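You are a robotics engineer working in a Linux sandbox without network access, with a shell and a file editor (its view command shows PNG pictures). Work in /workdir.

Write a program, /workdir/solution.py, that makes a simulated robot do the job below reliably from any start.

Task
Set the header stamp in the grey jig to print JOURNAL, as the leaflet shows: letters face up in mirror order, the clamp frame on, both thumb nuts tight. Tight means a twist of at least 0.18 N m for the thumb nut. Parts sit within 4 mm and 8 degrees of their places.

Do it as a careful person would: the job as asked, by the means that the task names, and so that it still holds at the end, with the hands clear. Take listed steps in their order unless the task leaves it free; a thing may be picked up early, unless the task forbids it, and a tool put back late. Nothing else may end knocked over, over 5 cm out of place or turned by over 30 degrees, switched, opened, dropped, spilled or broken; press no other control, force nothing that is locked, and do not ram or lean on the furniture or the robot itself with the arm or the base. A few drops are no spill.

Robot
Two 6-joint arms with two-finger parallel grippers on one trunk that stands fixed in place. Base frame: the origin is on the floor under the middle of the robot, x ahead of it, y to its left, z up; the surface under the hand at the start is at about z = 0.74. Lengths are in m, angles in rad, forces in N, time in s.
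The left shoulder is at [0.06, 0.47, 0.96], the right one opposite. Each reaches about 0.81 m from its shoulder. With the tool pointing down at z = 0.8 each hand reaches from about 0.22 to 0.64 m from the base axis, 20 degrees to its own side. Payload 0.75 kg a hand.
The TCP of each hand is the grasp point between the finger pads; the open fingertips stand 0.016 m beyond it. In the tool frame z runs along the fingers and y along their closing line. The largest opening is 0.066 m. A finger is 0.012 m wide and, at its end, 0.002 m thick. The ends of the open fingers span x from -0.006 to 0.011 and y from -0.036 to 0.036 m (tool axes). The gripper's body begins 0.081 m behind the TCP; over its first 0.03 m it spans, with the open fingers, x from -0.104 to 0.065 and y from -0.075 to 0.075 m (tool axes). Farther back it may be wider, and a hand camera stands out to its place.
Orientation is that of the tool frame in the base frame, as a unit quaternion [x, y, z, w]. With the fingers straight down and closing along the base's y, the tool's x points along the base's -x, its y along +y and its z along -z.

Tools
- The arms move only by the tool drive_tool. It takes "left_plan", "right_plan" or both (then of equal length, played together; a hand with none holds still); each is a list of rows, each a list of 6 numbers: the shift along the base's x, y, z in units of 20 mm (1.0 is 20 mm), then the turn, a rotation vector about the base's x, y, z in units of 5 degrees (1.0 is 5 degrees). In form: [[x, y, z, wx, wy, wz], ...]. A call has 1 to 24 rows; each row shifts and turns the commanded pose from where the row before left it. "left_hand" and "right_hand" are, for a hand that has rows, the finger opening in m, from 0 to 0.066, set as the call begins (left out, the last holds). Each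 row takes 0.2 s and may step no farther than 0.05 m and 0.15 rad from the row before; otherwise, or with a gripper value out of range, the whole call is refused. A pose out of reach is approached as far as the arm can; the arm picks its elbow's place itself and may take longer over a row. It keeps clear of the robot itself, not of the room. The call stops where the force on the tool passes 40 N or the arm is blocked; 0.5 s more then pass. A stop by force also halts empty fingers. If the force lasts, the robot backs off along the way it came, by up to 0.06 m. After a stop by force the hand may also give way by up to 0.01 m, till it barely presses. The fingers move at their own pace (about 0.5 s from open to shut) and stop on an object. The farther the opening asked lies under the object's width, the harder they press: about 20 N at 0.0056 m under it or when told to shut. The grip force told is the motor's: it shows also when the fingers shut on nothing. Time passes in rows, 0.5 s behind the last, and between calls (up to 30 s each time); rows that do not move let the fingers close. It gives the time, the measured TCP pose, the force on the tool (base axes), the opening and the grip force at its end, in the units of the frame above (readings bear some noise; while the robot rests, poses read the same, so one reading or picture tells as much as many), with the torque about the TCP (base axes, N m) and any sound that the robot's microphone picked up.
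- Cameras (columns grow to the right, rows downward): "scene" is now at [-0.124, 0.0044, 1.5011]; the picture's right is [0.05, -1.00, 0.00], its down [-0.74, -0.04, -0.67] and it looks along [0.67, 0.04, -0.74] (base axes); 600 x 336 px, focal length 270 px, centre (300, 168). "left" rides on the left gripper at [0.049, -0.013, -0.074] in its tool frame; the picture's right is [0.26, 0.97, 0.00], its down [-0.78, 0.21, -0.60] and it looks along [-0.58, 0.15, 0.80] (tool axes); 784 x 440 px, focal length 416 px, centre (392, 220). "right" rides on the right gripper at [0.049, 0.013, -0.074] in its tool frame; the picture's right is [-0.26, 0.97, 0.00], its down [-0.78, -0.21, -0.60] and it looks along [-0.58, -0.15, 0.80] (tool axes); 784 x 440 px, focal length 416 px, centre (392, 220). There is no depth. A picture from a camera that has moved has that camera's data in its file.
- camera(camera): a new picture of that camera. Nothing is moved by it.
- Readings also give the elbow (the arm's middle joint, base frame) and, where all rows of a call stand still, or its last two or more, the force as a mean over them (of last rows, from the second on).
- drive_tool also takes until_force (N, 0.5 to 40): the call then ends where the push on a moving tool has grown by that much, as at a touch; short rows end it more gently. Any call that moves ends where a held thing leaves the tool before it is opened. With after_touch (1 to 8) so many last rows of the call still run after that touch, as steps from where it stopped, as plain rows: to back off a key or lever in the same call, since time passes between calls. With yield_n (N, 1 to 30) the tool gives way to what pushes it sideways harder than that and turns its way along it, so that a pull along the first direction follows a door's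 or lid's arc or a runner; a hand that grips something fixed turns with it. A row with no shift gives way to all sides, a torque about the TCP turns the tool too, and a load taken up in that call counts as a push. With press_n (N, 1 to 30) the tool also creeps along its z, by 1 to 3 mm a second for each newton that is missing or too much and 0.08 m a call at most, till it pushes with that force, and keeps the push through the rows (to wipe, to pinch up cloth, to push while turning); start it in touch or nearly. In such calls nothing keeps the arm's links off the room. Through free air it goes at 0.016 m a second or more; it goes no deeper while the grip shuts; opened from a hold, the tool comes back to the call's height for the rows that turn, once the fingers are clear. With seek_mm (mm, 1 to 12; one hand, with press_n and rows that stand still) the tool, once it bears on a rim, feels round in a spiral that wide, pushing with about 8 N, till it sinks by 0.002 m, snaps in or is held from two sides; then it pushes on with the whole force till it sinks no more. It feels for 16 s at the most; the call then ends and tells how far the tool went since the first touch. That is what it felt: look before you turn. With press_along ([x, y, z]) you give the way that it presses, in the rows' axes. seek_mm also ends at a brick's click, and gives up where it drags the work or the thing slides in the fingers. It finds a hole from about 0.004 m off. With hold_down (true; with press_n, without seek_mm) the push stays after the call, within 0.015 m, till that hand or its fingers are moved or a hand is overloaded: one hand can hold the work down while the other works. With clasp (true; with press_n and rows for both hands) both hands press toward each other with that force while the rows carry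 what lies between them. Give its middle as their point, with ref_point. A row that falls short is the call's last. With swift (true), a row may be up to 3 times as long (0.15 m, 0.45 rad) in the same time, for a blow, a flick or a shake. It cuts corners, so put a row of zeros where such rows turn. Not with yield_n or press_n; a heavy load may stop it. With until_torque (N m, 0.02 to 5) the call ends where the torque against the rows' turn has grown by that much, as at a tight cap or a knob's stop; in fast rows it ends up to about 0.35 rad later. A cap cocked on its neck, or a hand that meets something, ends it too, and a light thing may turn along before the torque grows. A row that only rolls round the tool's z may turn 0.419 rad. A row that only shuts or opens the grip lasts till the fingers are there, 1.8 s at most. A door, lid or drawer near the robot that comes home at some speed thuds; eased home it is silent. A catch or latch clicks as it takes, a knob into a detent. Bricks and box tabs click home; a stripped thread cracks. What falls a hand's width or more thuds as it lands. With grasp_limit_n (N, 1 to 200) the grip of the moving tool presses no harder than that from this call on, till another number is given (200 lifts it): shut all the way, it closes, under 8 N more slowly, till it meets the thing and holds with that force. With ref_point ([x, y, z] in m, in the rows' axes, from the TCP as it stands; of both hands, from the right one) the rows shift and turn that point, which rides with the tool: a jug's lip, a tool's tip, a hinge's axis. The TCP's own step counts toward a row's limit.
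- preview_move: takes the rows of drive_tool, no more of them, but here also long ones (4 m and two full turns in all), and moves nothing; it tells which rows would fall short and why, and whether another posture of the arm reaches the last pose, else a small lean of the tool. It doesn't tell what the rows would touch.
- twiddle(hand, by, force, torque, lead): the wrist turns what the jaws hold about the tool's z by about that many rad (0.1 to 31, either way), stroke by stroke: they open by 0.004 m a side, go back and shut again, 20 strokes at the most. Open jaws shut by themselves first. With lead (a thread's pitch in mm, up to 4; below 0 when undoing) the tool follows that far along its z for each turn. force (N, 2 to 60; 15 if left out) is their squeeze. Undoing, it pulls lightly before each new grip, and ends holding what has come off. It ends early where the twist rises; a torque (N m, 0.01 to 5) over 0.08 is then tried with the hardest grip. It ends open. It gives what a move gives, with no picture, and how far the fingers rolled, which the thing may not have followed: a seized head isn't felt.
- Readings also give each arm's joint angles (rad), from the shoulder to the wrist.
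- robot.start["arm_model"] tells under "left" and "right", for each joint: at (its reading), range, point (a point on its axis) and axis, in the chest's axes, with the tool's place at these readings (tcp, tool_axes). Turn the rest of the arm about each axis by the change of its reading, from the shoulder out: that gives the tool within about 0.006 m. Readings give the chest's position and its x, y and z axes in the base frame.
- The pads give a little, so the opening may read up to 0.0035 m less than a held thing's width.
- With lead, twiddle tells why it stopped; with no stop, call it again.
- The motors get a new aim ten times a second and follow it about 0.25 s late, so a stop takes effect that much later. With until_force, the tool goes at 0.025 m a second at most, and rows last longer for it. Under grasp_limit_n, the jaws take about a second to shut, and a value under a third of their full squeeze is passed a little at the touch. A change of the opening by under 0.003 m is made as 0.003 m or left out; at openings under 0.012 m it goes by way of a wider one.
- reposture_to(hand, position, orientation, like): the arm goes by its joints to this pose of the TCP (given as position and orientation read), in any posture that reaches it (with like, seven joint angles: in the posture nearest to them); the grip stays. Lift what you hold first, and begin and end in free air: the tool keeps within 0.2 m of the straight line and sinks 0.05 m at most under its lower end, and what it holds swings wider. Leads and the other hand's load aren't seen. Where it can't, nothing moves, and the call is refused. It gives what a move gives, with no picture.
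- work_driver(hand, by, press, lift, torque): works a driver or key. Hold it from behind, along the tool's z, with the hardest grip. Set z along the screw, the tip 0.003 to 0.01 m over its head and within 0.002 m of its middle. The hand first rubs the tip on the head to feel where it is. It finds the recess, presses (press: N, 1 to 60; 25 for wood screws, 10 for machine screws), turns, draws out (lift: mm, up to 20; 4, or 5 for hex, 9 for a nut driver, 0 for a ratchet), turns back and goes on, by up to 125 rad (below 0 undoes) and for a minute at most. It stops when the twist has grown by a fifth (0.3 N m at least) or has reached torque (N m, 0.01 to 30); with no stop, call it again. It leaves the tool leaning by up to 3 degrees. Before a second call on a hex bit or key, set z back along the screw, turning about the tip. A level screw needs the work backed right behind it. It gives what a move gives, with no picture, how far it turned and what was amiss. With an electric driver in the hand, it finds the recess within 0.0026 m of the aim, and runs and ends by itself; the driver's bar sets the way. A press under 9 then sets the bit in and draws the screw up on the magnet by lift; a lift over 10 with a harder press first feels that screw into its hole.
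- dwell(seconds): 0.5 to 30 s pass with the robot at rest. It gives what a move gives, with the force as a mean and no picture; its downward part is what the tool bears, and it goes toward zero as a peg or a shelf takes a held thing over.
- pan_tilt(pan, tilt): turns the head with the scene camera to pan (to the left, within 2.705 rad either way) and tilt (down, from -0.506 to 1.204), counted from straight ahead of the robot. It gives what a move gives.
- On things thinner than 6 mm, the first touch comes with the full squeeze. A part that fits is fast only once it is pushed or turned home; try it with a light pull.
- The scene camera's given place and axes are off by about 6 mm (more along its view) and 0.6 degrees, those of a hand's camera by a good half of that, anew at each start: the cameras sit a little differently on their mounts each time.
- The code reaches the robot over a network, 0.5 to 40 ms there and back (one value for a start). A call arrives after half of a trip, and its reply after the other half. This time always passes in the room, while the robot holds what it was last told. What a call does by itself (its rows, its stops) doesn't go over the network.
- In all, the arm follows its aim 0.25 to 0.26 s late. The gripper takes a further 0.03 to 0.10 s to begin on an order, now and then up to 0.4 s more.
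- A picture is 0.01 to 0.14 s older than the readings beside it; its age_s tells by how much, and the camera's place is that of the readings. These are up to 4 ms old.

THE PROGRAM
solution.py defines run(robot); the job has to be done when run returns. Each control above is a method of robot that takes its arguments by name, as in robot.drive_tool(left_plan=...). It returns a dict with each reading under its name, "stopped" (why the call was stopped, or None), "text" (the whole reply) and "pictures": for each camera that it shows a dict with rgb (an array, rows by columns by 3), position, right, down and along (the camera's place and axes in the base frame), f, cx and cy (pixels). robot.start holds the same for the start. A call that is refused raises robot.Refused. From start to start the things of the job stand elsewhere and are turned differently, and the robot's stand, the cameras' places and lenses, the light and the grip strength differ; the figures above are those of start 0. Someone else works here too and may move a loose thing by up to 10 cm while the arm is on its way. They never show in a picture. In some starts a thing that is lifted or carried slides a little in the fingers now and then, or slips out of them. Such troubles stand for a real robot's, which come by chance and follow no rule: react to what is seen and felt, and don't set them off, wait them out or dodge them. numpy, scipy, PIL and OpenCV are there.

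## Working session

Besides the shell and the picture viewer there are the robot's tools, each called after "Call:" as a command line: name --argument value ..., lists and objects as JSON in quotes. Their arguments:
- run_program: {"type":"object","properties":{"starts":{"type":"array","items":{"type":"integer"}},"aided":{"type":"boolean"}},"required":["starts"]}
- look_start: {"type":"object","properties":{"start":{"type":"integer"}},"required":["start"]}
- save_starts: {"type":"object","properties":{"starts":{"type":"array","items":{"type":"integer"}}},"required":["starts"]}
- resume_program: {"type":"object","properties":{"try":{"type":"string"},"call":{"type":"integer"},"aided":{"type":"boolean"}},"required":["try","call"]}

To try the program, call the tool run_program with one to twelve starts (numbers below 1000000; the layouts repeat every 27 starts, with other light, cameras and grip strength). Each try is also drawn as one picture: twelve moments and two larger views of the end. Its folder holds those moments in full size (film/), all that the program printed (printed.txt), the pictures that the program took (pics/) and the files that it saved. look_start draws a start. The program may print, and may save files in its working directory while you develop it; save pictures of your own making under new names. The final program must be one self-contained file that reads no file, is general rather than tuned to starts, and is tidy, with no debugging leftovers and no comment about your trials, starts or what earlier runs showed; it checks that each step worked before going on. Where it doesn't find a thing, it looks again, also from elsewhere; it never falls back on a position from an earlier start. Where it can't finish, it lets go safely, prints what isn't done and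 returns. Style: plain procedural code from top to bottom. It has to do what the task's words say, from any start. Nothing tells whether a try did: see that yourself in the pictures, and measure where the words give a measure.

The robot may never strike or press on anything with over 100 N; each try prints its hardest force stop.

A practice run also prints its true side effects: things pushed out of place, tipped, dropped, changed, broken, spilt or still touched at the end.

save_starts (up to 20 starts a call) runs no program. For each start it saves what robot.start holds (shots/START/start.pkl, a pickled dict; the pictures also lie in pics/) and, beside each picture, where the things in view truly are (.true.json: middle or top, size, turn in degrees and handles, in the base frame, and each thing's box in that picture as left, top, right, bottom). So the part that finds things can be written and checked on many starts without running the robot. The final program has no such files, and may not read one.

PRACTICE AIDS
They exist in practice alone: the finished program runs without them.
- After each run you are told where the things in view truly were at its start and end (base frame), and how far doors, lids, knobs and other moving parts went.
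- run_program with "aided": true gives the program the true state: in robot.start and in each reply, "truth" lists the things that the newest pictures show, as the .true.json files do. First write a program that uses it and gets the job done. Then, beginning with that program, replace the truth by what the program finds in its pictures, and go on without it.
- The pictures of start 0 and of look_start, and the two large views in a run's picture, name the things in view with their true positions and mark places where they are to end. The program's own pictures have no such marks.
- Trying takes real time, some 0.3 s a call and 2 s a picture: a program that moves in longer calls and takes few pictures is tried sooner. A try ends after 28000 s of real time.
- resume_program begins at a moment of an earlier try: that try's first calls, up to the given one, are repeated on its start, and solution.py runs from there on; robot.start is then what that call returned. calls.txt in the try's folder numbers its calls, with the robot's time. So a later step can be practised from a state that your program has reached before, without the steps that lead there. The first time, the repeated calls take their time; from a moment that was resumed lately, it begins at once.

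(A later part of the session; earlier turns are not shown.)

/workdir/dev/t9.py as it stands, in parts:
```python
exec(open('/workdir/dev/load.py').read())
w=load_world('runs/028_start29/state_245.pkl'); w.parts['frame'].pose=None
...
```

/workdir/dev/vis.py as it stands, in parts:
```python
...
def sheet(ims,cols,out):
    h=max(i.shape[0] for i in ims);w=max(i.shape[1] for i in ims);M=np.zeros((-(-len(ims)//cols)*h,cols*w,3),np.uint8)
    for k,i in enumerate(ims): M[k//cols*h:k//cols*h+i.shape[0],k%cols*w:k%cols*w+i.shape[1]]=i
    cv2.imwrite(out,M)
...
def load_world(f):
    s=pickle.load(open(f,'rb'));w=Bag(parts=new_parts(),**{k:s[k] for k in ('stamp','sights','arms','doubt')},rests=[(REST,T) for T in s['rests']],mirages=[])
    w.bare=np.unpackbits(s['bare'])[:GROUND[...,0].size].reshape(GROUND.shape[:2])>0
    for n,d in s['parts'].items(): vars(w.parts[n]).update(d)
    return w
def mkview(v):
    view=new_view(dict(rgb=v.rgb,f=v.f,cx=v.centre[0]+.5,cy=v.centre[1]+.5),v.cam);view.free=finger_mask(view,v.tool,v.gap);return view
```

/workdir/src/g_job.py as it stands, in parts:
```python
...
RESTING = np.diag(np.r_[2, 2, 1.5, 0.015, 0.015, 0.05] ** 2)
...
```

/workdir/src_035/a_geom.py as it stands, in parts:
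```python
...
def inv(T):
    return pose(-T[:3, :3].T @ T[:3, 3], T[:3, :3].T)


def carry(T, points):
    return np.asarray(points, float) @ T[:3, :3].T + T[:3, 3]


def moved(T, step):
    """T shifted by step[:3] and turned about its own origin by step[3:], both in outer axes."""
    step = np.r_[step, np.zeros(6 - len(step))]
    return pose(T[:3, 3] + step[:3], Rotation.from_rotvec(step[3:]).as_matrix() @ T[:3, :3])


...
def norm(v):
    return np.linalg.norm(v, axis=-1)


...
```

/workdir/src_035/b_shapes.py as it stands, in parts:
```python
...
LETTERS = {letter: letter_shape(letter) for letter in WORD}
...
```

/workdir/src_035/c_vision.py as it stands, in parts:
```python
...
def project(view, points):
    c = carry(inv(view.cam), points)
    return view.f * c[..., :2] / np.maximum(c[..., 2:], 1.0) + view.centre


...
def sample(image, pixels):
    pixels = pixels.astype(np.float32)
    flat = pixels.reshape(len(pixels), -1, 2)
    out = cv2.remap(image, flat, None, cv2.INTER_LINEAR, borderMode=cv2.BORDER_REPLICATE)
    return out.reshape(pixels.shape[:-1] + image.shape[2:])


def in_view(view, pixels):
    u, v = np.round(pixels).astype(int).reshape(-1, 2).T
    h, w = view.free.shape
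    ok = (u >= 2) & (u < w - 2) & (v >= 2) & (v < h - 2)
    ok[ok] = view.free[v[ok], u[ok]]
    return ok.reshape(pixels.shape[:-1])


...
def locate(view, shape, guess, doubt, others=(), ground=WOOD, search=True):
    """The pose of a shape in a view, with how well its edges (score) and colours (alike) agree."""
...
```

```bash
cd /workdir && cat src/b_kin.py src/d_arms.py
```

```text
# ---------------------------------------------------------------- the arm's geometry

SHOULDER_SIDE = {"left": 1, "right": -1}
UPPER_ARM, FOREARM, HAND = np.array([60.0, 0, 300]), 300.0, 199.7
BENT = np.arctan2(UPPER_ARM[0], UPPER_ARM[2])


def about(axis, angle):
    c, s = np.cos(angle), np.sin(angle)
    return np.array([[c, 0, s], [0, 1, 0], [-s, 0, c]] if axis == "y" else [[c, -s, 0], [s, c, 0], [0, 0, 1]])


def links(shoulder, q):
    """The tool's pose, and a point on each joint's axis and that axis."""
    waist = about("z", q[0])
    fore = waist @ about("y", q[1] + q[2])
    rolled = fore @ about("z", q[3])
    hand = rolled @ about("y", q[4])
    elbow = shoulder + waist @ about("y", q[1]) @ UPPER_ARM
    wrist = elbow + FOREARM * fore[:, 2]
    tool = pose(wrist + HAND * hand[:, 2], hand @ about("z", q[5]))
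    return (tool, np.array([shoulder, shoulder, elbow, wrist, wrist, wrist]),
            np.array([Z, waist[:, 1], waist[:, 1], fore[:, 2], rolled[:, 1], hand[:, 2]]))


def forward(shoulder, q):
    return links(shoulder, q)[0]


def joints(shoulder, T):
    """The joint angles for one or many tool poses, elbow up; the arm is nearly stretched where a pose is too far."""
    w = T[..., :3, 3] - HAND * T[..., :3, 2] - shoulder
    upper = norm(UPPER_ARM)
    elbow = np.arccos(np.clip((norm(w) ** 2 - upper ** 2 - FOREARM ** 2) / (2 * upper * FOREARM), -1, 0.985))
    pitch = np.arctan2(norm(w[..., :2]), w[..., 2]) - np.arctan2(FOREARM * np.sin(elbow), upper + FOREARM * np.cos(elbow))
    waist = np.arctan2(w[..., 1], w[..., 0])
    (cw, cf), (sw, sf) = np.cos([waist, pitch + elbow]), np.sin([waist, pitch + elbow])
    fore = np.moveaxis(np.array([[cw * cf, sw * cf, -sf], [-sw, cw, 0 * cw], [cw * sf, sw * sf, cf]]), (0, 1), (-2, -1))
    M = fore @ T[..., :3, :3]
    return np.stack([waist, pitch - BENT, elbow + BENT, np.arctan2(M[..., 1, 2], M[..., 0, 2]),
                     np.arccos(np.clip(M[..., 2, 2], -1, 1)), np.arctan2(M[..., 2, 1], -M[..., 2, 0])], -1)


# ---------------------------------------------------------------- where the hands truly are
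# An arm's errors: six joint offsets, the shift of its base, and the step of its camera on the hand.

ERROR_DOUBT = np.r_[0.02, 0.008, 0.008, 0.045, 0.045, 0.045, 6, 4, 3, 2.5, 2.5, 2.5, 0.005, 0.005, 0.005]
STAMP_DOUBT = np.r_[25, 25, 0.1]


def true_tool(arm, q):
    return forward(arm.shoulder + arm.errors[6:9], q + arm.errors[:6])


def read_joints(arm, T):
    """The joint readings at which the tool truly stands at pose T."""
    return joints(arm.shoulder + arm.errors[6:9], T) - arm.errors[:6]


def true_camera(arm, q):
    return true_tool(arm, q) @ moved(arm.mount, arm.errors[9:])


def stamp_steps(world, arm, q):
    """How each unknown moves the stamp's pose against the pose at which this arm's camera sees it."""
    tool, points, axes = links(arm.shoulder + arm.errors[6:9], q + arm.errors[:6])
    hand, eye, middle = tool[:3, :3].T, true_camera(arm, q)[:3, 3], world.stamp.pose[:3, 3]
    steps, first = np.zeros((33, 6)), 0 if arm.name == "left" else 15
    steps[first:first + 15] = -np.block([[np.cross(axes, middle - points), axes], [np.eye(3), 0 * hand],
                                         [hand, 0 * hand], [np.cross(hand, middle - eye), hand]])
    steps[30:] = np.eye(6)[[0, 1, 5]]
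    return steps.T


def calibrate(world):
    """Fits both arms' errors and the stamp's place to all sightings of the stamp."""
    prior = np.diag(np.r_[ERROR_DOUBT, ERROR_DOUBT, STAMP_DOUBT] ** -2.0)
    left, right = world.arms
    for _ in range(5):
        values = np.r_[left.errors, right.errors, between(world.stamp.first, world.stamp.pose)[[0, 1, 5]]]
        known, pull = prior.copy(), -prior @ values
        for sight in world.sights:
            J = stamp_steps(world, sight.arm, sight.q)
            miss = between(world.stamp.pose, true_camera(sight.arm, sight.q) @ sight.pose)
            weight = sight.known / (1 + sight.misfit / 20)
            known += J.T @ weight @ J
            pull += J.T @ weight @ miss
        world.doubt = np.linalg.inv(known)
        step = world.doubt @ pull
        left.errors, right.errors = left.errors + step[:15], right.errors + step[15:30]
        world.stamp.pose = moved(world.stamp.pose, [step[30], step[31], 0, 0, 0, step[32]])
        for sight in world.sights:
            miss = between(world.stamp.pose, true_camera(sight.arm, sight.q) @ sight.pose)
            sight.misfit = miss @ sight.known @ miss


# ---------------------------------------------------------------- moving the soft arms
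# A joint rests behind its aim, by gravity and against the way it last turned. So every exact move ends alike,
# coming down from above, and what it misses by is taken off the next aim.

DOWN = turn(Y, 180)
SINKING = np.array([-0.004, -0.006, -0.003, 0, 0, 0])
RISING = np.array([0.006, -0.034, -0.014, 0, 0, 0])
HALTED = np.array([0, -0.018, -0.007, 0, 0, 0])
WIDE, CLEAR, REACH = 66.0, TABLE + 80, 600.5
HAND_ENDS = np.array([[x, y, z] for x, half, z in ((-6, 35, 16), (6, 35, 16), (65, 30, -61), (65, 60, -81), (-104, 45, -81),
                                                   (-70, 75, -81), (40, 75, -81)) for y in (-half, half)], float)


def take_readings(world, reply):
    world.time = reply["t"]
    for arm in world.arms:
        turned = Rotation.from_quat(reply[arm.name + "_orientation"]).as_matrix()
        arm.q = joints(arm.shoulder, pose(1000 * np.array(reply[arm.name + "_position"]), turned))
        arm.straight = reply[arm.name + "_joint angles"][3] < BENT + 0.08
        arm.gap = 1000 * reply[arm.name + "_finger_gap"]
        arm.twist = -turned[:, 2] @ reply[arm.name + "_wrist_torque"]


def tool_of(arm):
    return true_tool(arm, arm.q)


def outward(arm, point):
    level = (point - arm.shoulder) * [1, 1, 0]
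    return level / norm(level)


def holding(arm):
    return arm.gap > arm.width - 6


def reset_aim(arm):
    arm.aim, arm.miss = forward(arm.shoulder, arm.q + HALTED), np.zeros(6)


def bend_elbow(world, arm):
    """Brings back an elbow that has reached its straight position, from which rows don't lead back."""
    q = arm.q + [0, -0.3, 0.45, 0, -0.15, 0]
    T = forward(arm.shoulder, q)
    take_readings(world, world.robot.reposture_to(hand=arm.name, position=(T[:3, 3] / 1000).tolist(), like=np.insert(q, 2, 0).tolist(),
                                                  orientation=Rotation.from_matrix(T[:3, :3]).as_quat().tolist()))


def within_reach(arm, aim):
    wrist = carry(aim, -HAND * Z) - arm.shoulder
    return moved(aim, min(0.0, REACH / norm(wrist) - 1) * wrist)


def rows_for(step):
    return max(norm(step[:3]) / 49, norm(step[3:]) / 0.147)


def drive(world, arm, steps, gap=None, pace=1.0, **options):
    """Moves the arm's aim by these steps. False where the robot stopped the move or fell short of it."""
    rows, aim = [], arm.aim
    for step in steps:
        count = int(rows_for(step) / pace) + 1
        rows += [(np.r_[step[:3] / 20, np.degrees(step[3:]) / 5] / count).tolist()] * count
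        aim = moved(aim, step)
    fingers = {} if gap is None else {arm.name + "_hand": min(gap, WIDE) / 1000}
    for first in range(0, len(rows), 24):
        reply = world.robot.drive_tool(**{arm.name + "_plan": rows[first:first + 24]}, **(fingers if first == 0 else {}), **options)
        take_readings(world, reply)
        if reply["stopped"] or "out of reach" in reply["text"] or arm.straight:
            if arm.straight:
                bend_elbow(world, arm)
            reset_aim(arm)
            return False
    arm.aim = aim
    return True


def roll(world, arm, angle, **options):
    """Rolls the hand about the line of its fingers, in long rows where the robot takes them."""
    step = np.r_[0, 0, 0, angle * arm.aim[:3, 2]]
    try:
        return drive(world, arm, [step], pace=2.8, **options)
    except world.robot.Refused:
        return drive(world, arm, [step], **options)


def follow(world, arm, path, gap=None):
    """Aims the arm at these joint angles in turn."""
    aims = [arm.aim] + [within_reach(arm, moved(forward(arm.shoulder, q), -arm.miss)) for q in path]
    return drive(world, arm, [between(a, b) for a, b in zip(aims, aims[1:])], gap)


def set_fingers(world, arm, gap):
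    """A stop by force also halts the fingers, so they are told once more after one."""
    if not drive(world, arm, [np.zeros(6)], gap):
        drive(world, arm, [np.zeros(6)], gap)


def lowest(arm, tool):
    ends = HAND_ENDS if arm.load is None else np.vstack([HAND_ENDS, carry(arm.grip, arm.load.shape.points)])
    return carry(tool, ends)[:, 2].min()


def aloft(arm, tool):
    return moved(tool, max(0.0, CLEAR - lowest(arm, tool)) * Z)


def drawn_back(tool):
    """Where the hand may turn without coming near what stands at the back of the table."""
    return moved(tool, min(0.0, 570 - tool[0, 3]) * X)


def lift_path(arm, height):
    rises = [rise for rise in (2, 12, 32) if rise < height - 2] + [height]
    return [read_joints(arm, moved(tool_of(arm), rise * Z)) + RISING for rise in rises]


def last_stretch(arm, tool):
    """Aims that bring the tool down to a pose with shoulder and elbow both sinking, however far the arm is stretched."""
    wrist = carry(tool, -HAND * Z)
    lifted = read_joints(arm, tool) - [0, 11 / norm(wrist - arm.shoulder), 0.01, 0, 0, 0]
    rise = carry(true_tool(arm, lifted), -HAND * Z) - wrist
    leads = ((1, RISING), (0.8, RISING * [1, 0.5, 1, 0, 0, 0]), (0.5, SINKING), (0.2, SINKING), (0, SINKING))
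    return [read_joints(arm, moved(tool, share * rise)) + lead for share, lead in leads]


def learn_miss(arm, tool, gain):
    """Allows in further aims for what the hand has missed this pose by."""
    arm.miss = arm.miss + gain * between(forward(arm.shoulder, read_joints(arm, tool)), forward(arm.shoulder, arm.q))


def way_to(arm, tool):
    """Aims that lead up, over all that stands on the table, and from above to a true pose of the tool."""
    now, above = tool_of(arm), aloft(arm, moved(tool, 14 * Z))
    path = lift_path(arm, aloft(arm, now)[2, 3] - now[2, 3])
    if norm(between(now, tool)[3:]) > 0.3 or norm((tool - now)[:2, 3]) > 60:
        a, b = read_joints(arm, drawn_back(aloft(arm, now))), read_joints(arm, drawn_back(above))
        fine = [read_joints(arm, aloft(arm, drawn_back(true_tool(arm, q)))) + RISING for q in np.linspace(a, b, 150)]
        for q, onward in zip(fine, fine[1:]):
            if rows_for(between(forward(arm.shoulder, path[-1]), forward(arm.shoulder, onward))) > 0.98:
                path.append(q)
    if above[2, 3] > tool[2, 3] + 16:
        path.append(read_joints(arm, above) + RISING)
    return path + last_stretch(arm, tool)


def travel(world, arm, tool, gap=None):
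    """Goes to a pose, with a second try after a stop. A hand that has lost its load stays where that happened."""
    arrived = follow(world, arm, way_to(arm, tool), gap)
    if not arrived and (arm.load is None or holding(arm)):
        arrived = follow(world, arm, way_to(arm, tool), gap)
    if arrived:
        learn_miss(arm, tool, 0.9)
        arm.aim, arm.miss = moved(arm.aim, 0.15 * arm.miss), 0.85 * arm.miss
    return arrived


def park(world, arm):
    place = pose((300, 0.85 * arm.shoulder[1], 980), DOWN)
    if norm(between(tool_of(arm), place)[:3]) > 45:
        travel(world, arm, place)


def height_play(arm, tool):
    """How many times more than usual the hand's height scatters, where the arm is nearly stretched."""
    return float(np.clip(0.65 / (read_joints(arm, tool)[2] - BENT), 1, 2))


def line_up(world, arm, grip, goal, tolerance, length=0.0, gap=None):
    """Comes down, anew if need be, till the pose `grip` (in the tool's axes) meets its goal; length weighs the yaw."""
    tool, first_miss, heights = goal @ inv(grip), arm.miss, []
    play = height_play(arm, tool)
    for attempt in range(6):
        rise = lift_path(arm, 2) if tool_of(arm)[2, 3] < tool[2, 3] + 8 else []
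        if not follow(world, arm, rise + last_stretch(arm, tool), gap if attempt == 0 else None):
            return False
        miss = between(goal, tool_of(arm) @ grip)
        heights.append(miss[2] / play)
        if sum(height > 6 for height in heights) > 1 or len(heights) > 3 and min(heights[-4:]) > 2:
            arm.miss = first_miss
            return False
        learn_miss(arm, tool, 0.85 if norm(miss[:3]) > 5 * play else 0.6)
        if norm(miss[:2]) + length * abs(miss[5]) < tolerance * (1 + 0.15 * attempt) and abs(miss[2]) < 2.5 * play:
            return True
    return False


def sink(world, arm, grip, goal):
    """Goes on down to the goal. Gives the height over it at which the pose `grip` stays."""
    now = tool_of(arm) @ grip
    count = int(max(0.0, now[2, 3] - goal[2, 3]) / 4.5) + 1
    heights = np.linspace(now[2, 3] - goal[2, 3], 0, count + 1)[1:]
    follow(world, arm, [read_joints(arm, moved(goal, height * Z) @ inv(grip)) + SINKING for height in heights])
    return (tool_of(arm) @ grip)[2, 3] - goal[2, 3]


def swing(world, arm, tool, shifts):
    """Swings the fingers round a pose by the wrist alone, which sticks far less than the arm."""
    wrist, aims = carry(tool, -HAND * Z), []
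    for x, y, yaw in shifts:
        R = Rotation.from_rotvec(np.cross(tool[:3, 2], (x, y, 0)) / HAND + np.radians(yaw) * tool[:3, 2]).as_matrix() @ tool[:3, :3]
        aims.append(read_joints(arm, pose(wrist + HAND * R[:, 2], R)) + SINKING)
    follow(world, arm, aims)


def work_down(world, arm, goal, enough, wiggles=((2, -2 * Z), (3.5, -3.5 * Z))):
    """Sinks the held part till it is within `enough` of the goal's height. Held up, it is wiggled: how far, and round where."""
    for reach, shift in ((0, None), *wiggles):
        if reach:
            turns = np.linspace(0, 4 * np.pi, 15)
            circles = np.c_[reach * np.cos(turns), reach * np.sin(turns), 0.35 * reach * np.sin(1.5 * turns)]
            swing(world, arm, moved(goal, shift) @ inv(arm.grip), [*circles, np.zeros(3)])
        else:
            sink(world, arm, arm.grip, goal)
        if not holding(arm):
            break
        if (tool_of(arm) @ arm.grip)[2, 3] - goal[2, 3] < enough:
            return True
    return False
```

```bash
cd /workdir && cat src/e_plan.py dev/hooks.py dev/load.py dev/vis.py; ls runs | tail -30
```

```text
# ---------------------------------------------------------------- choosing grips

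CORNER, CELLS, COARSE = np.array([150.0, -640.0]), (700, 1280), 4
LIMITS = np.array([[-2.6, -1.2, BENT + 0.33, -2.9, 0.25, -2.95], [2.6, 1.205, 2.6, 2.9, 2.12, 2.95]])
EASE, DREAD = np.array([0.3, 0.08, 0.45, 0.3, 0.3, 0.4]), np.array([3, 3, 5, 3, 3, 3])
OPENING, PAD, DETOUR = 15.0, 11.0, 7.0
TRUNK = (205.0, 845.0)  # its front and its top


def finger_points(rises):
    """Points round a finger, and for each how much of the spare opening it takes."""
    rows = [(x, y, 16 - d, spare) for d in rises for x in (-6 - 0.2 * d, 0, 6 + 0.33 * d)
            for y, spare in ((-1, 0), (0, 0.5), (0, 1), (2 + 0.31 * d, 1))]
    return np.array(rows, float)


TIPS, KNUCKLES = finger_points((0, 4, 8, 12, 16, 22)), finger_points((34, 48, 62, 76))
PALM = np.array([[x, y, -81] for x in np.linspace(-104, 65, 11) for y in np.linspace(-75, 75, 9)
                 if abs(y) < 76 + min(0, x + 70, 40 - x) * 0.8] + [[65, y, -61] for y in (-30, -10, 10, 30)], float)


def grip_at(point, closing, tilt, roll=0):
    """The tool's pose with its pads on a point: closing line turned from y, rolled off the level, tool tilted about it."""
    R = turn(Z, closing) @ turn(X, roll) @ turn(Y, tilt) @ DOWN
    return pose(np.array(point, float) - PAD * R[:, 2], R)


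def over_tips(tilt):
    return 5 * np.cos(np.radians(tilt)) + 6 * abs(np.sin(np.radians(tilt)))


def new_part(name, shape, grips, symmetry, fuss):
    """grips: (tool pose, width held, effort); fuss: the lean of the tool, in degrees, that begins to matter at the stamp."""
    tools, widths, efforts = map(np.array, zip(*grips))
    turns = np.array([pose(R=turn(Z, 360 * k / symmetry)) for k in range(symmetry)])
    return Bag(name=name, shape=shape, tools=tools, widths=widths, efforts=efforts, turns=turns, fuss=fuss,
               pose=None, last=None, goal=None, done=False, fallen=False, unread=False, waits=False, tries=0)


def new_parts():
    parts, tilts = {}, range(-180, 180, 5)
    for letter in WORD:
        grips = [(grip_at((0, y, 25), closing, tilt), 20, (y / 4) ** 2)
                 for closing in (-90, 90) for tilt in range(-115, 116, 5) for y in (-7, -4, -2, 0, 1, 2, 3, 4, 5, 7)]
        grips += [(grip_at((x, 0, z), closing, tilt), WIDTH[letter], 2 + (x / 5) ** 2)
                  for closing in (0, 180) for tilt in tilts for x in (-5, 0, 5) for z in (12, 24)]
        parts[letter] = new_part(letter, LETTERS[letter], grips, 1, 16)
    grips = [(grip_at((0, y, 1.5 + over_tips(tilt)), 90, tilt), 40, (y / 18) ** 2)
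             for tilt in range(-42, 43, 3) for y in range(-80, 81, 10)]
    grips += [(grip_at((np.sign(tilt), side * 81.9, 1.5 + over_tips(tilt)), 0, tilt), 48.2, 4) for tilt in range(-36, 37, 3) for side in SIDES]
    parts["frame"] = new_part("frame", FRAME, grips, 2, 20)
    grips = [(grip_at((0, 0, 4 + over_tips(tilt)), 0, tilt), NUT_WIDTH, 0) for tilt in [*range(-52, 53, 2), -1, 1]]
    grips += [(grip_at((0, 0, 8.5 if tilt < 125 else 11.5 - over_tips(180 - tilt)), 0, side * tilt), NUT_WIDTH, 0)
              for tilt in range(56, 181, 2) for side in SIDES]
    grips.append((grip_at((0, 0, 6.5), 0, 0, 90), 13, 6))
    for name in ("first nut", "second nut"):
        parts[name] = new_part(name, NUT, grips, 36, 16)
    return parts


def cells(points):
    return np.clip((points[..., :2] - CORNER).astype(int), 0, np.array(CELLS) - 1)


def standing(world, but=None):
    """The shapes and poses of all that is known to stand on the table."""
    return [(STAMP, world.stamp.pose)] + [(p.shape, p.pose) for p in world.parts.values() if p.pose is not None and p is not but]


def height_maps(world, part):
    """Heights over the table of all but one part, the robot's trunk included, grown sideways by 1, 4, 7 and 16 mm."""
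    covered = cv2.resize((~world.bare).astype(np.uint8), CELLS[::-1], interpolation=cv2.INTER_NEAREST)
    heights = (11.0 * covered - 7 * cv2.erode(covered, np.ones((29, 29), np.uint8))).astype(np.float32)
    for shape, T in standing(world, part) + world.rests:
        for low, high, radius, _ in shape.solids:
            outline = (low + high)[:2] / 2 + radius * ROUND if radius else [(x, y) for x in (low[0], high[0]) for y in (low[1], high[1])]
            corners = carry(T, [(*xy, z) for xy in outline for z in (low[2], high[2] + 2 * (shape is not NUT and bool(shape.prints)))])
            inside = np.zeros(CELLS, np.uint8)
            cv2.fillConvexPoly(inside, cv2.convexHull(cells(corners)[:, ::-1].astype(np.int32)), 1)
            heights[inside > 0] = np.maximum(heights[inside > 0], corners[:, 2].max() - TABLE)
    heights[:int(TRUNK[0] - CORNER[0])] = TRUNK[1] - TABLE
    back = max(world.stamp.pose[0, 3] + 200, 0 if part.pose is None else part.pose[0, 3] + 45)
    heights = np.maximum(heights, 4 * (CORNER[0] + np.arange(CELLS[0], dtype=np.float32)[:, None] - np.float32(back)))
    return [cv2.dilate(heights, cv2.getStructuringElement(cv2.MORPH_ELLIPSE, (2 * r + 1,) * 2)) for r in (1, 4, 7, 16)]


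def strain(arm, tools):
    """How near tool poses bring the arm to its limits; inf beyond them."""
    q = read_joints(arm, tools)
    room = np.minimum(q - LIMITS[0], LIMITS[1] - q)
    return np.where(room.min(-1) > 0, np.maximum(0, 1 - room / EASE) ** 2 @ DREAD, np.inf)


def clearance(heights, tools, points):
    placed = points @ tools[:, :3, :3].transpose(0, 2, 1) + tools[:, None, :3, 3]
    i = cells(placed)
    return (placed[..., 2] - TABLE - heights[i[..., 0], i[..., 1]]).min(1)


def both_fingers(points, widths):
    one = points[:, :3] + (widths[:, None] + OPENING * points[:, 3])[..., None] / 2 * Y
    return np.concatenate([one, one * [1, -1, 1]], 1)


def slant(tools):
    return np.degrees(np.arccos(np.clip(-tools[..., 2, 2], -1, 1)))


def grip_costs(arm, part, place, tools, widths, maps):
    """For each symmetry of a part at a place and each grip: how awkward it is; inf where the hand can't be there."""
    tools = place @ part.turns[:, None] @ tools
    costs, ok = np.full(tools.shape[:2], np.inf), slant(tools) < 53
    costs[ok] = np.maximum(strain(arm, tools[ok]), strain(arm, pose(28 * Z) @ tools[ok])) + (slant(tools[ok]) / 28) ** 2
    ok = np.isfinite(costs)
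    if ok.any():
        tools, widths = tools[ok], np.broadcast_to(widths, ok.shape)[ok]
        tips = both_fingers(TIPS, widths)
        body = np.concatenate([both_fingers(KNUCKLES, widths), np.broadcast_to(PALM, (len(tools), *PALM.shape))], 1)
        free = (clearance(maps[0], tools, tips) > 0.2) & (clearance(maps[2], tools, body) > 3)
        tight = 1.0 * (clearance(maps[1], tools, tips) < 0.2) + np.clip((16 - clearance(maps[3], tools, body)) / 6, 0, 3)
        costs[ok] += np.where(free, tight, np.inf)
    return costs


def free_spots(part, maps, yaws):
    """Poses on the bare table, with room all round, where a part can be put down to be taken anew."""
    room = cv2.distanceTransform((maps[0] < 1).astype(np.uint8), cv2.DIST_L2, 5)
    x, y = np.meshgrid(np.arange(290.0, 470, 15), np.arange(-260.0, 261, 15))
    points, spots = np.c_[x.ravel(), y.ravel(), np.full(x.size, TABLE)], []
    axis = np.outer(np.linspace(-1, 1, 7), Y) * max(0, part.shape.points[:, 1].max() - 20)
    for yaw in yaws:
        i = cells(points[:, None] + axis @ turn(Z, yaw).T)
        least = room[i[..., 0], i[..., 1]].min(1)
        worth = np.where(least > 34, np.minimum(least, 65) - norm(points[:, :2] - [370, 0]) / 8, -np.inf)
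        for _ in range(3):
            best = worth.argmax()
            if np.isfinite(worth[best]):
                spots.append(pose(points[best], turn(Z, yaw)))
            worth[norm(points - points[best]) < 70] = -np.inf
    return spots


def lying(part, spot, R):
    """The pose of a part that is turned by R and touches the table at a spot."""
    points = part.shape.points @ R.T
    return spot @ pose(-np.r_[(points.min(0) + points.max(0))[:2] / 2, points[:, 2].min()], R)


def stopovers(world, part, maps, endings):
    """Poses at which to let a part go on the table, each with the cost of going on from there.

    A fallen part may be let go a little aslant, to tip upright, or lying, to be turned further with the next grip."""
    upright = [np.eye(3)] + [turn(axis, 13 * side) for axis in (X, Y) for side in SIDES if part.fallen]
    ways = [(upright, endings, 360 // len(part.turns))]
    if part.fallen:
        sides = [(X, 90), (X, 180)] if part.shape is NUT else [(X, 90), (X, -90), (Y, 100), (Y, -100), (X, 180)]
        for axis, angle in sides:
            quarters = round(abs(angle) / 90)
            left = slant(part.tools) - 90 * (quarters - 1)
            raising = np.where(left < 56, 30 * quarters + (left / 28) ** 2 + part.efforts, np.inf)
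            ways.append(([turn(axis, angle)], [raising, raising], 360 if abs(angle) < 180 else 360 // len(part.turns)))
    for turns, later, yaws in ways:
        for spot in free_spots(part, maps, range(0, yaws, 30)):
            onward = min((grip_costs(arm, part, lying(part, spot, turns[0]), part.tools[ok], part.widths[ok], maps) + costs[ok]).min(initial=np.inf)
                         for arm, costs in zip(world.arms, later) for ok in [np.isfinite(costs)])
            for R in turns if np.isfinite(onward) else ():
                yield lying(part, spot, R), onward + DETOUR


def cheapest_way(world, part, maps, tools, widths, beginnings, leeway, direct):
    """The best of these grips and where to take the part with it: to its goal, or first to a free spot."""
    def at_goal(arm, tools, widths):
        return grip_costs(arm, part, part.goal @ pose(leeway), tools, widths, maps) + (slant(tools) / part.fuss) ** 2

    def consider(best, arm, place, costs, final):
        total = beginnings[arm.name].min(0) + costs.min(0)
        k = total.argmin()
        if total[k] >= best.cost:
            return best
        return Bag(cost=total[k], arm=arm, width=widths[k], final=final, place=place @ part.turns[costs[:, k].argmin()],
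                   grip=inv(part.turns[beginnings[arm.name][:, k].argmin()] @ tools[k]))

    best, arms = Bag(cost=np.inf), [arm for arm in world.arms if np.isfinite(beginnings[arm.name]).any()]
    for arm in arms if direct and not (part.fallen or part.waits) else ():
        best = consider(best, arm, part.goal, at_goal(arm, tools, widths), True)
    if best.cost > DETOUR and arms:
        anyhow = np.where(slant(part.tools) < 30, 0 if part.fallen else 25, np.inf)
        endings = [np.minimum(at_goal(arm, part.tools, part.widths).min(0), anyhow) + part.efforts for arm in world.arms]
        for spot, onward in stopovers(world, part, maps, endings):
            for arm in arms if onward < best.cost else ():
                best = consider(best, arm, spot, grip_costs(arm, part, moved(spot, leeway[2] * Z), tools, widths, maps) + onward, False)
    return best


def plan_pick(world, part):
    """Where no grip is quite free, the fingers may come to rest on what lies beside the part."""
    maps = height_maps(world, part)
    for give in (0, 4, 9):
        lower = [np.maximum(heights - give, 0) for heights in maps]
        picks = {arm.name: grip_costs(arm, part, part.pose, part.tools, part.widths, lower) + part.efforts for arm in world.arms}
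        ok = np.isfinite(np.vstack(list(picks.values()))).any(0)
        plan = cheapest_way(world, part, maps, part.tools[ok], part.widths[ok], {name: c[:, ok] for name, c in picks.items()}, Z, True)
        if np.isfinite(plan.cost):
            break
    return plan


def plan_place(world, arm, direct):
    holds = {other.name: np.full((1, 1), 0 if other is arm else np.inf) for other in world.arms}
    leeway = (0, 2.5 * (arm.load.name in WORD), 3.5)
    return cheapest_way(world, arm.load, height_maps(world, arm.load), inv(arm.grip)[None], np.array([arm.width]), holds, leeway, direct)


# ======== dev hooks
import pickle, time, traceback, base64
DEV = Bag(log=open('log.txt', 'w'), calls=0, t=0, truth=[], n=0, world=None, views=[], t0=time.time())
np.set_printoptions(precision=2, suppress=True, linewidth=200)
def say(*a): print(f'[{DEV.calls} {DEV.t:.0f}s]', *a, file=DEV.log, flush=True)
def fmt(s): return ' '.join(f'{v:.1f}' for v in np.r_[s[:3], np.degrees(s[3:])])
def pp(T): return 'None' if T is None else fmt(between(np.eye(4), T))
class Proxy:
    def __init__(s, r): s.r = r; s.start = r.start; s.Refused = r.Refused
    def __getattr__(s, k):
        def f(**kw):
            r = getattr(s.r, k)(**kw); DEV.calls += 1; DEV.t = r.get('t', DEV.t); DEV.last = r
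            if r.get('truth'): DEV.truth = r['truth']
            extra = [l for l in r['text'].split('\n') if not l.startswith(('t:', 'left_', 'right_', 'chest', 'head', 'left joints', 'right joints', 'stops so far')) and l.strip()]
            if k != 'camera' and (extra or r['stopped']): say('   !', k, r['stopped'], ' | '.join(extra)[:420])
            return r
        return f
def true_miss(T, shape):
    name, z = ('thumb nut', 6.5) if shape is NUT else ('clamp frame', 4) if shape is FRAME else ('header stamp block', 0) if shape is STAMP else ('letter block', 16.5)
    c = carry(T, z * Z); L = [t for t in DEV.truth if t['name'] == name]
    if not L: return ''
    t = min(L, key=lambda t: norm(np.array(t['centre']) * 1000 - c))
    return f"| truth-est {np.round(np.array(t['centre']) * 1000 - c, 1)} yaw {(t['yaw'] + 90 - yaw_of(T) + 90) % 180 - 90:.1f} tilt {t.get('tilt')}"
def snap(view, items, tag, sc=1):
    im = cv2.resize(np.ascontiguousarray(view.rgb[:, :, ::-1]).astype(np.uint8), None, fx=sc, fy=sc, interpolation=cv2.INTER_CUBIC)
    for k, (sh, T) in enumerate(items):
        P, _ = seen_edges(view, sh, T, [i for j, i in enumerate(items) if j != k])
        for u in (project(view, carry(T, P)) + .5) * sc - .5: cv2.circle(im, tuple(int(x) for x in np.round(u * 16)), 9, [(0, 255, 0), (255, 255, 0), (0, 255, 255)][k % 3], -1, cv2.LINE_AA, 4)
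    cv2.putText(im, f'{DEV.calls} {tag}', (3, 14), 0, .5, (0, 255, 255), 1); cv2.imwrite(f'd{DEV.calls:03d}_{tag}.jpg', im)
def wrap(name, after=None, before=None):
    if name not in globals(): return
    f = globals()[name]
    def g(*a, **k):
        if before: before(*a, **k)
        r = f(*a, **k)
        if after: after(r, *a, **k)
        return r
    globals()[name] = g
DEV.fits = []
def _loc(r, *a, **k): DEV.fit = r; DEV.fits = DEV.fits[-60:] + [r]
wrap('locate', _loc); wrap('fit_edges', _loc)
def fs(): return f'score {DEV.fit.score:.2f} alike {getattr(DEV.fit, "alike", 0):.2f} n {DEV.fit.count}'
def _bs(w, arm, v): DEV.fit = None; DEV.sp = w.stamp.pose
def _ss(r, w, arm, v):
    if DEV.fit: say('  stamp', arm.name, r, fs(), 'seen-model', fmt(between(DEV.sp, DEV.fit.pose)), 'rest', fmt(between(w.stamp.pose, true_camera(arm, arm.q) @ w.sights[-1].pose)) if r else '')
wrap('sight_stamp', _ss, _bs)
def _lk(v, w, arm): DEV.views.append(Bag(call=DEV.calls, rgb=v.rgb.astype(np.uint8), cam=v.cam, f=v.f, centre=v.centre, tool=tool_of(arm), gap=arm.gap, arm=arm.name, truth=DEV.truth))
wrap('look', _lk)
def _br(w, v, p, *a, **k): DEV.was = p.pose
def _rf(r, w, v, p, *a, **k):
    if r: DEV.fit = next(f for f in DEV.fits if f.pose is p.pose)
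    say('  refind', p.name, r, fs(), 'moved', fmt(between(DEV.was, DEV.fit.pose)), true_miss(DEV.fit.pose, p.shape)); snap(v, [(p.shape, DEV.fit.pose)] + standing(w, p), 'refind')
wrap('refind', _rf, _br)
def _bg(w, arm, v): DEV.was = tool_of(arm) @ arm.grip; DEV.fits = []
def _mg(r, w, arm, v):
    DEV.fit = min(DEV.fits, key=lambda f: norm(between(f.pose, tool_of(arm) @ arm.grip))) if r else max(DEV.fits, key=lambda f: f.score)
    say('  grip', r, fs(), 'moved', fmt(between(DEV.was, DEV.fit.pose)), f'gap {arm.gap:.1f}', true_miss(DEV.fit.pose, arm.load.shape)); snap(v, [(arm.load.shape, DEV.fit.pose)] + standing(w), 'grip')
wrap('measure_grip', _mg, _bg)
def _bn(w, v, *a): DEV.known = {n: p.pose for n, p in w.parts.items()}
def _nt(r, w, v, *a):
    for n, p in w.parts.items():
        if p.pose is not DEV.known[n]: say('  noticed', n, 'FALLEN' * bool(p.fallen), pp(p.pose), f'lean {lean_of(p.pose):.0f}', true_miss(p.pose, p.shape)); p.last is not None and snap(v, [(p.shape, p.pose)], 'notice')
wrap('notice', _nt, _bn)
def _pl(r, w, x, *a): say(' plan', x.name, 'NONE' if not np.isfinite(r.cost) else f'{r.arm.name} cost {r.cost:.1f} final {r.final} w {r.width} tool in part {np.round(inv(r.grip)[:3, 3], 1)} z {np.round(inv(r.grip)[:3, 2], 2)} x {np.round(inv(r.grip)[:3, 0], 1)} to {pp(r.place)} lean {lean_of(r.place):.0f}')
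wrap('plan_pick', _pl); wrap('plan_place', _pl)
wrap('learn_miss', lambda r, arm, T, g: g < .89 and say('      miss', fmt(between(T, tool_of(arm))), f'elbow {arm.q[2] - BENT:.2f}'))
wrap('line_up', lambda r, w, arm, grip, goal, *a, **k: say('   line_up', r, fmt(between(goal, tool_of(arm) @ grip)), f'z {goal[2, 3] - TABLE:.1f}'))
wrap('sink', lambda r, w, arm, grip, goal: say('   sink', fmt(between(goal, tool_of(arm) @ grip)), 'in stamp', pp(inv(w.stamp.pose) @ tool_of(arm) @ grip)))
wrap('travel', lambda r, w, arm, T, *a, **k: say('    travel', arm.name, r, np.round(T[:3, 3]), 'miss', fmt(between(T, tool_of(arm))), f'gap {arm.gap:.1f}'))
wrap('set_fingers', lambda r, w, arm, g: say('   fingers', g, f'-> {arm.gap:.1f} force', DEV.last[arm.name + '_grasp_force']))
wrap('seated', lambda r, w, p: say(' SEATED', p.name, r, fmt(between(goal_of(w, p), p.pose)), 'in stamp', pp(inv(w.stamp.pose) @ p.pose)))
wrap('roll', lambda r, w, arm, a, **k: a > 0 and say(f'   roll {a:.2f}', r, f'q5 {arm.q[5]:.2f} twist {arm.twist:.2f} gap {arm.gap:.1f} pads', np.round(carry(inv(w.stamp.pose) @ tool_of(arm), PAD * Z), 1)))
wrap('swing', lambda r, w, arm, T, sh: say('   swing', len(sh), np.round(sh[-1 if len(sh) < 5 else 0], 1), 'in stamp', pp(inv(w.stamp.pose) @ tool_of(arm) @ arm.grip)))
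wrap('row_stands', lambda r, w: say('ROW', r)); wrap('read_label', lambda r, w, p: say(' LABEL', p.name, p.unread, pp(p.pose)))
wrap('twist_tight', lambda r, *a: say(f' TWIST {r:.2f}'))
wrap('tighten', lambda r, w, p: say('TIGHT', p.name, r, p.pose is not None and (pp(inv(w.stamp.pose) @ p.pose), true_miss(p.pose, NUT)), [t['yaw'] for t in DEV.truth if t['name'] == 'thumb nut']), lambda w, p: _fp(w, p))
wrap('bend_elbow', lambda r, w, a: say('   BEND', a.name, a.q))
wrap('scan', lambda r, v, sh, *a: say(' scan', [pp(T) for T in r]))
wrap('frame_by_signs', lambda r, w, vs: say('  by signs', pp(r), true_miss(r, FRAME)))
wrap('find_fallen_frame', lambda r, w: say(' FALLEN FRAME', r, r and (pp(w.parts['frame'].pose), lean_of(w.parts['frame'].pose), true_miss(w.parts['frame'].pose, FRAME))))
wrap('find_stamp', lambda r, w: say('STAMP', r, pp(w.stamp.pose), [a.errors * np.r_[[1e3] * 6, [1] * 6, [1e3] * 3] for a in w.arms]))
def _state(w):
    return dict(stamp=w.stamp, sights=w.sights, arms=w.arms, doubt=w.doubt, bare=np.packbits(w.bare), rests=[T for _, T in w.rests],
                parts={n: {k: v for k, v in vars(p).items() if k not in ('shape', 'tools', 'widths', 'efforts', 'turns', 'fuss')} for n, p in w.parts.items()})
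def _fp(w, p):
    say('PART', p.name, f'real {time.time() - DEV.t0:.0f}s cpu {time.process_time():.0f}s'); DEV.world = w
    if all(a.load is None for a in w.arms): pickle.dump(_state(w), open(f'state_{DEV.calls}.pkl', 'wb'))
wrap('bring_nearer', None, _fp)
def restore(robot, blob):
    s = pickle.loads(base64.b64decode(blob)); w = Bag(robot=robot, parts=new_parts(), stamp=s['stamp'], sights=s['sights'], arms=s['arms'], doubt=s['doubt'], rests=[(REST, T) for T in s['rests']], mirages=[], yaws=cycle((20, 60, -20, 90, 40)), frame_aims=cycle(FRAME_AIMS))
    w.bare = np.unpackbits(s['bare'])[:GROUND[..., 0].size].reshape(GROUND.shape[:2]) > 0
    take_readings(w, robot.start)
    for a in w.arms: a.miss = getattr(a, 'miss', np.zeros(6))
    for n, d in s['parts'].items():
        vars(w.parts[n]).update(d)
        if n in WORD and w.parts[n].fallen: w.parts[n].shape = BLANKS[n]
    return w
_run = run
def run(robot):
    try:
        if 'STATE' in globals():
            DEV.calls = CALL; w = restore(Proxy(robot), STATE)
            experiment(w)
        else: _run(Proxy(robot))
    except Exception:
        say(traceback.format_exc()); print(traceback.format_exc()[-600:])
    say('END', f'real {time.time() - DEV.t0:.0f}s cpu {time.process_time():.0f}s')
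    pickle.dump(DEV.views, open('views.pkl', 'wb'))
import glob as _g
for f in sorted(_g.glob('/workdir/src/*.py'))+['/workdir/dev/vis.py']: exec(compile(open(f).read(),f,'exec'))
import json,pickle,sys,time,glob
def loadpic(f):
    d=json.load(open(f[:-4]+'.json'));d['rgb']=cv2.imread(f)[:,:,::-1];return d
def camof(d): return pose(np.array(d['position'])*1000,Rotation.from_matrix(np.array([d['right'],d['down'],d['along']]).T).as_matrix())
def draw(view,items,sc=1,crop=None,others=()):
    im=cv2.resize(np.ascontiguousarray(view.rgb[:,:,::-1]).astype(np.uint8),None,fx=sc,fy=sc,interpolation=cv2.INTER_CUBIC)
    cs,_=cv2.findContours((~view.free).astype(np.uint8),cv2.RETR_LIST,cv2.CHAIN_APPROX_SIMPLE);cv2.polylines(im,[c*sc for c in cs],True,(255,0,255),1)
    for k,(sh,T) in enumerate(items):
        P,_=seen_edges(view,sh,T,[i for j,i in enumerate(items) if j!=k])
        for u in (project(view,carry(T,P))+.5)*sc-.5: cv2.circle(im,tuple(int(x) for x in np.round(u*16)),14,[(0,255,0),(255,255,0),(0,255,255)][k%3],-1,cv2.LINE_AA,4)
    if crop is not None: im=im[crop[1]*sc:crop[3]*sc,crop[0]*sc:crop[2]*sc]
    return im
def sheet(ims,cols,out):
    h=max(i.shape[0] for i in ims);w=max(i.shape[1] for i in ims);M=np.zeros((-(-len(ims)//cols)*h,cols*w,3),np.uint8)
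    for k,i in enumerate(ims): M[k//cols*h:k//cols*h+i.shape[0],k%cols*w:k%cols*w+i.shape[1]]=i
    cv2.imwrite(out,M)
np.set_printoptions(precision=2,suppress=True,linewidth=200)
def fmt(s): return np.round(np.r_[s[:3],np.degrees(s[3:])],2)
def load_world(f):
    s=pickle.load(open(f,'rb'));w=Bag(parts=new_parts(),**{k:s[k] for k in ('stamp','sights','arms','doubt')},rests=[(REST,T) for T in s['rests']],mirages=[])
    w.bare=np.unpackbits(s['bare'])[:GROUND[...,0].size].reshape(GROUND.shape[:2])>0
    for n,d in s['parts'].items(): vars(w.parts[n]).update(d)
    return w
def mkview(v):
    view=new_view(dict(rgb=v.rgb,f=v.f,cx=v.centre[0]+.5,cy=v.centre[1]+.5),v.cam);view.free=finger_mask(view,v.tool,v.gap);return view
030_start43
030_start48
031_start57
031_start61
032_start59
032_start64
032_start66
033_start58
033_start62
033_start65
033_start67
033_start72
033_start73
034_start73
035_start10
035_start14
035_start18
035_start22
035_start3
035_start7
036_start100
036_start104
036_start105
036_start106
036_start107
036_start81
036_start83
036_start87
036_start96
036_start98
```

```bash
cd /workdir && grep -l LABEL runs/*/log.txt; grep -h -B12 -A3 LABEL runs/036_start87/log.txt | cut -c1-220; ls runs/036_start87 | head -50
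```

```text
runs/021_start9/log.txt
runs/036_start87/log.txt
[67 147s]     travel left True [300. 400. 980.] miss 0.8 -1.5 3.2 -0.3 0.1 -0.3 gap 66.0
[68 151s]     travel right True [ 475. -192.  831.] miss 1.5 -1.4 -1.7 -0.4 0.0 0.0 gap 66.0
[69 151s]   refind O False score 0.03 alike 0.11 n 127 moved -1.2 1.7 -0.1 -0.2 -0.1 0.4 | truth-est [ -0.  -53.6   0.5] yaw -0.7 tilt 0
[69 151s]   noticed O FALLEN 521.8 -212.2 743.7 -0.1 -0.1 -4.5 lean 0 | truth-est [-6.8 -1.8 -0.2] yaw -0.5 tilt 0
[69 151s]  SEATED O False 50.5 -198.6 -26.3 -0.1 -0.1 -4.7 in stamp 49.9 -234.7 3.7 -0.1 -0.1 -4.7
[69 151s]  plan O right cost 7.0 final False w 20.0 tool in part [-0.  0. 36.] z [ 0. -0. -1.] x [-0.  1. -0.] to 365.0 -5.0 740.0 0.0 0.0 0.0 lean 0
[70 161s]     travel right True [ 522. -212.  830.] miss -0.8 0.1 -0.5 0.1 0.3 -0.0 gap 66.0
[71 161s]   refind O True score 0.88 alike 0.53 n 94 moved 0.3 0.5 0.2 -0.1 -0.0 -0.0 | truth-est [-7.1 -2.3 -0.4] yaw -0.5 tilt 0
[71 161s]   noticed O  522.1 -211.8 743.6 -0.1 -0.0 -4.5 lean 0 | truth-est [-7.1 -2.2 -0.1] yaw -0.5 tilt 0
[71 161s]  SEATED O False 50.8 -198.3 -26.4 -0.1 -0.0 -4.7 in stamp 50.2 -234.3 3.6 -0.1 -0.0 -4.7
[72 166s]     travel right True [ 495. -203.  837.] miss 0.3 1.6 0.1 -0.1 0.1 -0.2 gap 66.0
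[73 166s]   refind O True score 0.85 alike 0.82 n 142 moved -0.1 0.1 0.1 0.0 -0.2 0.2 | truth-est [-6.9 -2.3 -0.2] yaw -0.7 tilt 0
[73 166s]  LABEL O False 522.0 -211.7 743.7 -0.3 0.2 175.7
[73 166s]  SEATED O False 50.6 -198.2 -26.3 -0.3 0.2 175.5 in stamp 50.0 -234.3 3.7 -0.3 0.2 175.5
[73 166s] PART O real 253s cpu 40s
[73 166s]  plan O right cost 4.6 final True w 20.0 tool in part [ 0.   1.2 35.6] z [-0.    0.26 -0.97] x [-0.   1.   0.3] to 471.3 -13.6 770.0 0.0 0.0 0.2 lean 0
calls.txt
d038_refind.jpg
d051_refind.jpg
d057_grip.jpg
d066_refind.jpg
d069_notice.jpg
d069_refind.jpg
d071_notice.jpg
d071_refind.jpg
d073_refind.jpg
d075_refind.jpg
d081_grip.jpg
d092_refind.jpg
d094_refind.jpg
d100_grip.jpg
d111_refind.jpg
d113_refind.jpg
d118_grip.jpg
d124_refind.jpg
d127_refind.jpg
d132_grip.jpg
d141_refind.jpg
d143_refind.jpg
d148_grip.jpg
d158_refind.jpg
d160_refind.jpg
d166_grip.jpg
d176_refind.jpg
d178_refind.jpg
d183_grip.jpg
d193_refind.jpg
d195_refind.jpg
d197_refind.jpg
d202_grip.jpg
d204_grip.jpg
d214_refind.jpg
d216_refind.jpg
d221_grip.jpg
d231_refind.jpg
d332_refind.jpg
d335_refind.jpg
d341_grip.jpg
d348_refind.jpg
d448_refind.jpg
film
film.png
log.txt
pics
printed.txt
solution.py
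```

```bash
cd /workdir && cat > dev/lab.py <<'E'
exec(open('/workdir/dev/load.py').read())
import re
ims=[]
for f in sorted(glob.glob('runs/*/log.txt')):
    L=[l for l in open(f) if ' LABEL ' in l]
    if not L: continue
    try: V=pickle.load(open(f.replace('log.txt','views.pkl'),'rb'))
    except Exception as e: print(f,'no views'); continue
    for l in L:
        call=int(l[1:].split()[0]); t=l.split('LABEL')[1].split(); name=t[0]
        if t[2]=='None': continue
        s=np.array(t[2:8],float); T=moved(np.eye(4),np.r_[s[:3],np.radians(s[3:])])
        v=[v for v in V if v.call==call]
        if not v: print(f,call,'none'); continue
        view=mkview(v[0])
        side=np.sign(carry(inv(T),view.cam[:3,3])[0])
        ys,zs=np.meshgrid(np.arange(-9,9.01,.1),np.arange(32,6,-.1))
        P=np.stack([10*side+0*ys,side*ys,zs],-1)
        im=sample(view.rgb,project(view,carry(T,P)))
        points = [(10 * side, y, z) for y in np.arange(-4.5, 4.6, 0.5) for z in np.arange(13, 25, 0.5)]
        light = sample(view.rgb, project(view, carry(T, points)))[:, 0]
        print(f,call,name,'side',side,np.percentile(light,[3,8,50,80]),np.percentile(light,8)/np.percentile(light,80),carry(inv(T),view.cam[:3,3]))
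        im=np.ascontiguousarray(im[:,:,::-1]).astype(np.uint8); cv2.putText(im,f.split('/')[1]+f' {side}',(2,12),0,.4,(0,255,255),1)
        ims.append(im)
sheet(ims,6,'v/a.png')
E
python3 dev/lab.py
```

```text
runs/021_start9/log.txt 644 N side 1.0 [ 91.05  93.17 100.17 103.96] 0.89618623 [ 58.35 -12.85 173.68]
runs/036_start87/log.txt 73 O side 1.0 [ 53.92  67.96 108.   117.21] 0.5797547 [ 83.34 -23.94 165.64]
```

View /workdir/v/a.png

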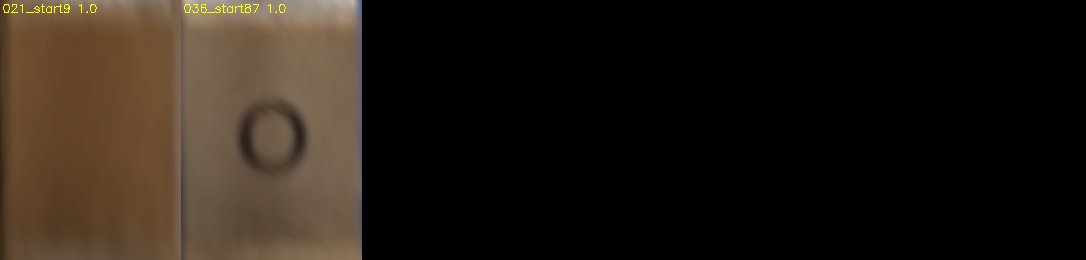

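```bash
cd /workdir && cat > dev/lab2.py <<'E'
exec(open('/workdir/dev/load.py').read())
rows=[];ims=[]
for d in sorted(glob.glob('runs/036_*'))+sorted(glob.glob('runs/033_*')):
    V={v.call:v for v in pickle.load(open(d+'/views.pkl','rb'))}
    states=sorted(glob.glob(d+'/state_*.pkl'),key=lambda f:int(f.split('_')[-1][:-4]))
    w=load_world(states[0])
    for call,v in V.items():
        if call>130: break
        view=None
        for name in 'NO':
            T=w.parts[name].pose
            if T is None: continue
            e=carry(inv(T),v.cam[:3,3])
            if norm(e-20*Z)>230 or abs(e[0])-10<0.22*norm(e-20*Z): continue
            view=view or mkview(v)
            if not in_view(view,project(view,carry(T,[(10*np.sign(e[0]),0,18),(0,0,33)]))).all(): continue
            fit=locate(view,LETTERS[name],T,RESTING*2,(),None,True)
            if fit.score<.7 or fit.alike<.6: continue
            T=fit.pose; side=np.sign(e[0])
            points = [(10 * side, y, z) for y in np.arange(-4.5, 4.6, 0.5) for z in np.arange(13, 25, 0.5)]
            light = sample(view.rgb, project(view, carry(T, points)))[:, 0]
            print(d,call,name,side,np.round(e),np.round(np.percentile(light,[3,8])/np.percentile(light,80),2),round(np.percentile(light,80)))
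E
timeout 550 python3 dev/lab2.py
```

```text
runs/036_start100 55 N -1.0 [-50.  16. 179.] [0.32 0.4 ] 147
runs/036_start105 56 N -1.0 [-51.  21. 176.] [0.41 0.46] 159
runs/036_start106 57 N -1.0 [-80.  46. 160.] [0.3  0.35] 143
runs/036_start107 57 N -1.0 [-74. -61. 160.] [0.39 0.48] 93
runs/036_start81 18 N -1.0 [-108. -138.  167.] [0.55 0.62] 143
runs/036_start81 59 N -1.0 [-50. -68. 157.] [0.55 0.62] 124
runs/036_start83 59 N -1.0 [-80.  47. 155.] [0.37 0.42] 90
runs/036_start87 51 N -1.0 [-54.  20. 170.] [0.33 0.36] 144
runs/036_start96 33 O -1.0 [-114.  136.  164.] [0.41 0.52] 118
runs/036_start96 53 N -1.0 [-52.   1. 174.] [0.31 0.34] 133
runs/036_start98 57 N -1.0 [-80.  36. 168.] [0.26 0.31] 123
runs/033_start58 55 N -1.0 [-52.  17. 176.] [0.37 0.44] 133
runs/033_start62 43 N -1.0 [-62.  -0. 236.] [0.56 0.64] 98
runs/033_start62 53 N -1.0 [-57.  17. 168.] [0.4  0.45] 111
runs/033_start65 50 N -1.0 [-79.  58. 160.] [0.25 0.28] 119
runs/033_start67 33 O -1.0 [-73. 126. 167.] [0.32 0.42] 109
runs/033_start67 51 N -1.0 [-47.  21. 172.] [0.35 0.37] 141
runs/033_start72 55 N -1.0 [-79.  50. 156.] [0.36 0.39] 114
runs/033_start73 55 N -1.0 [-53.  18. 171.] [0.35 0.43] 165
```

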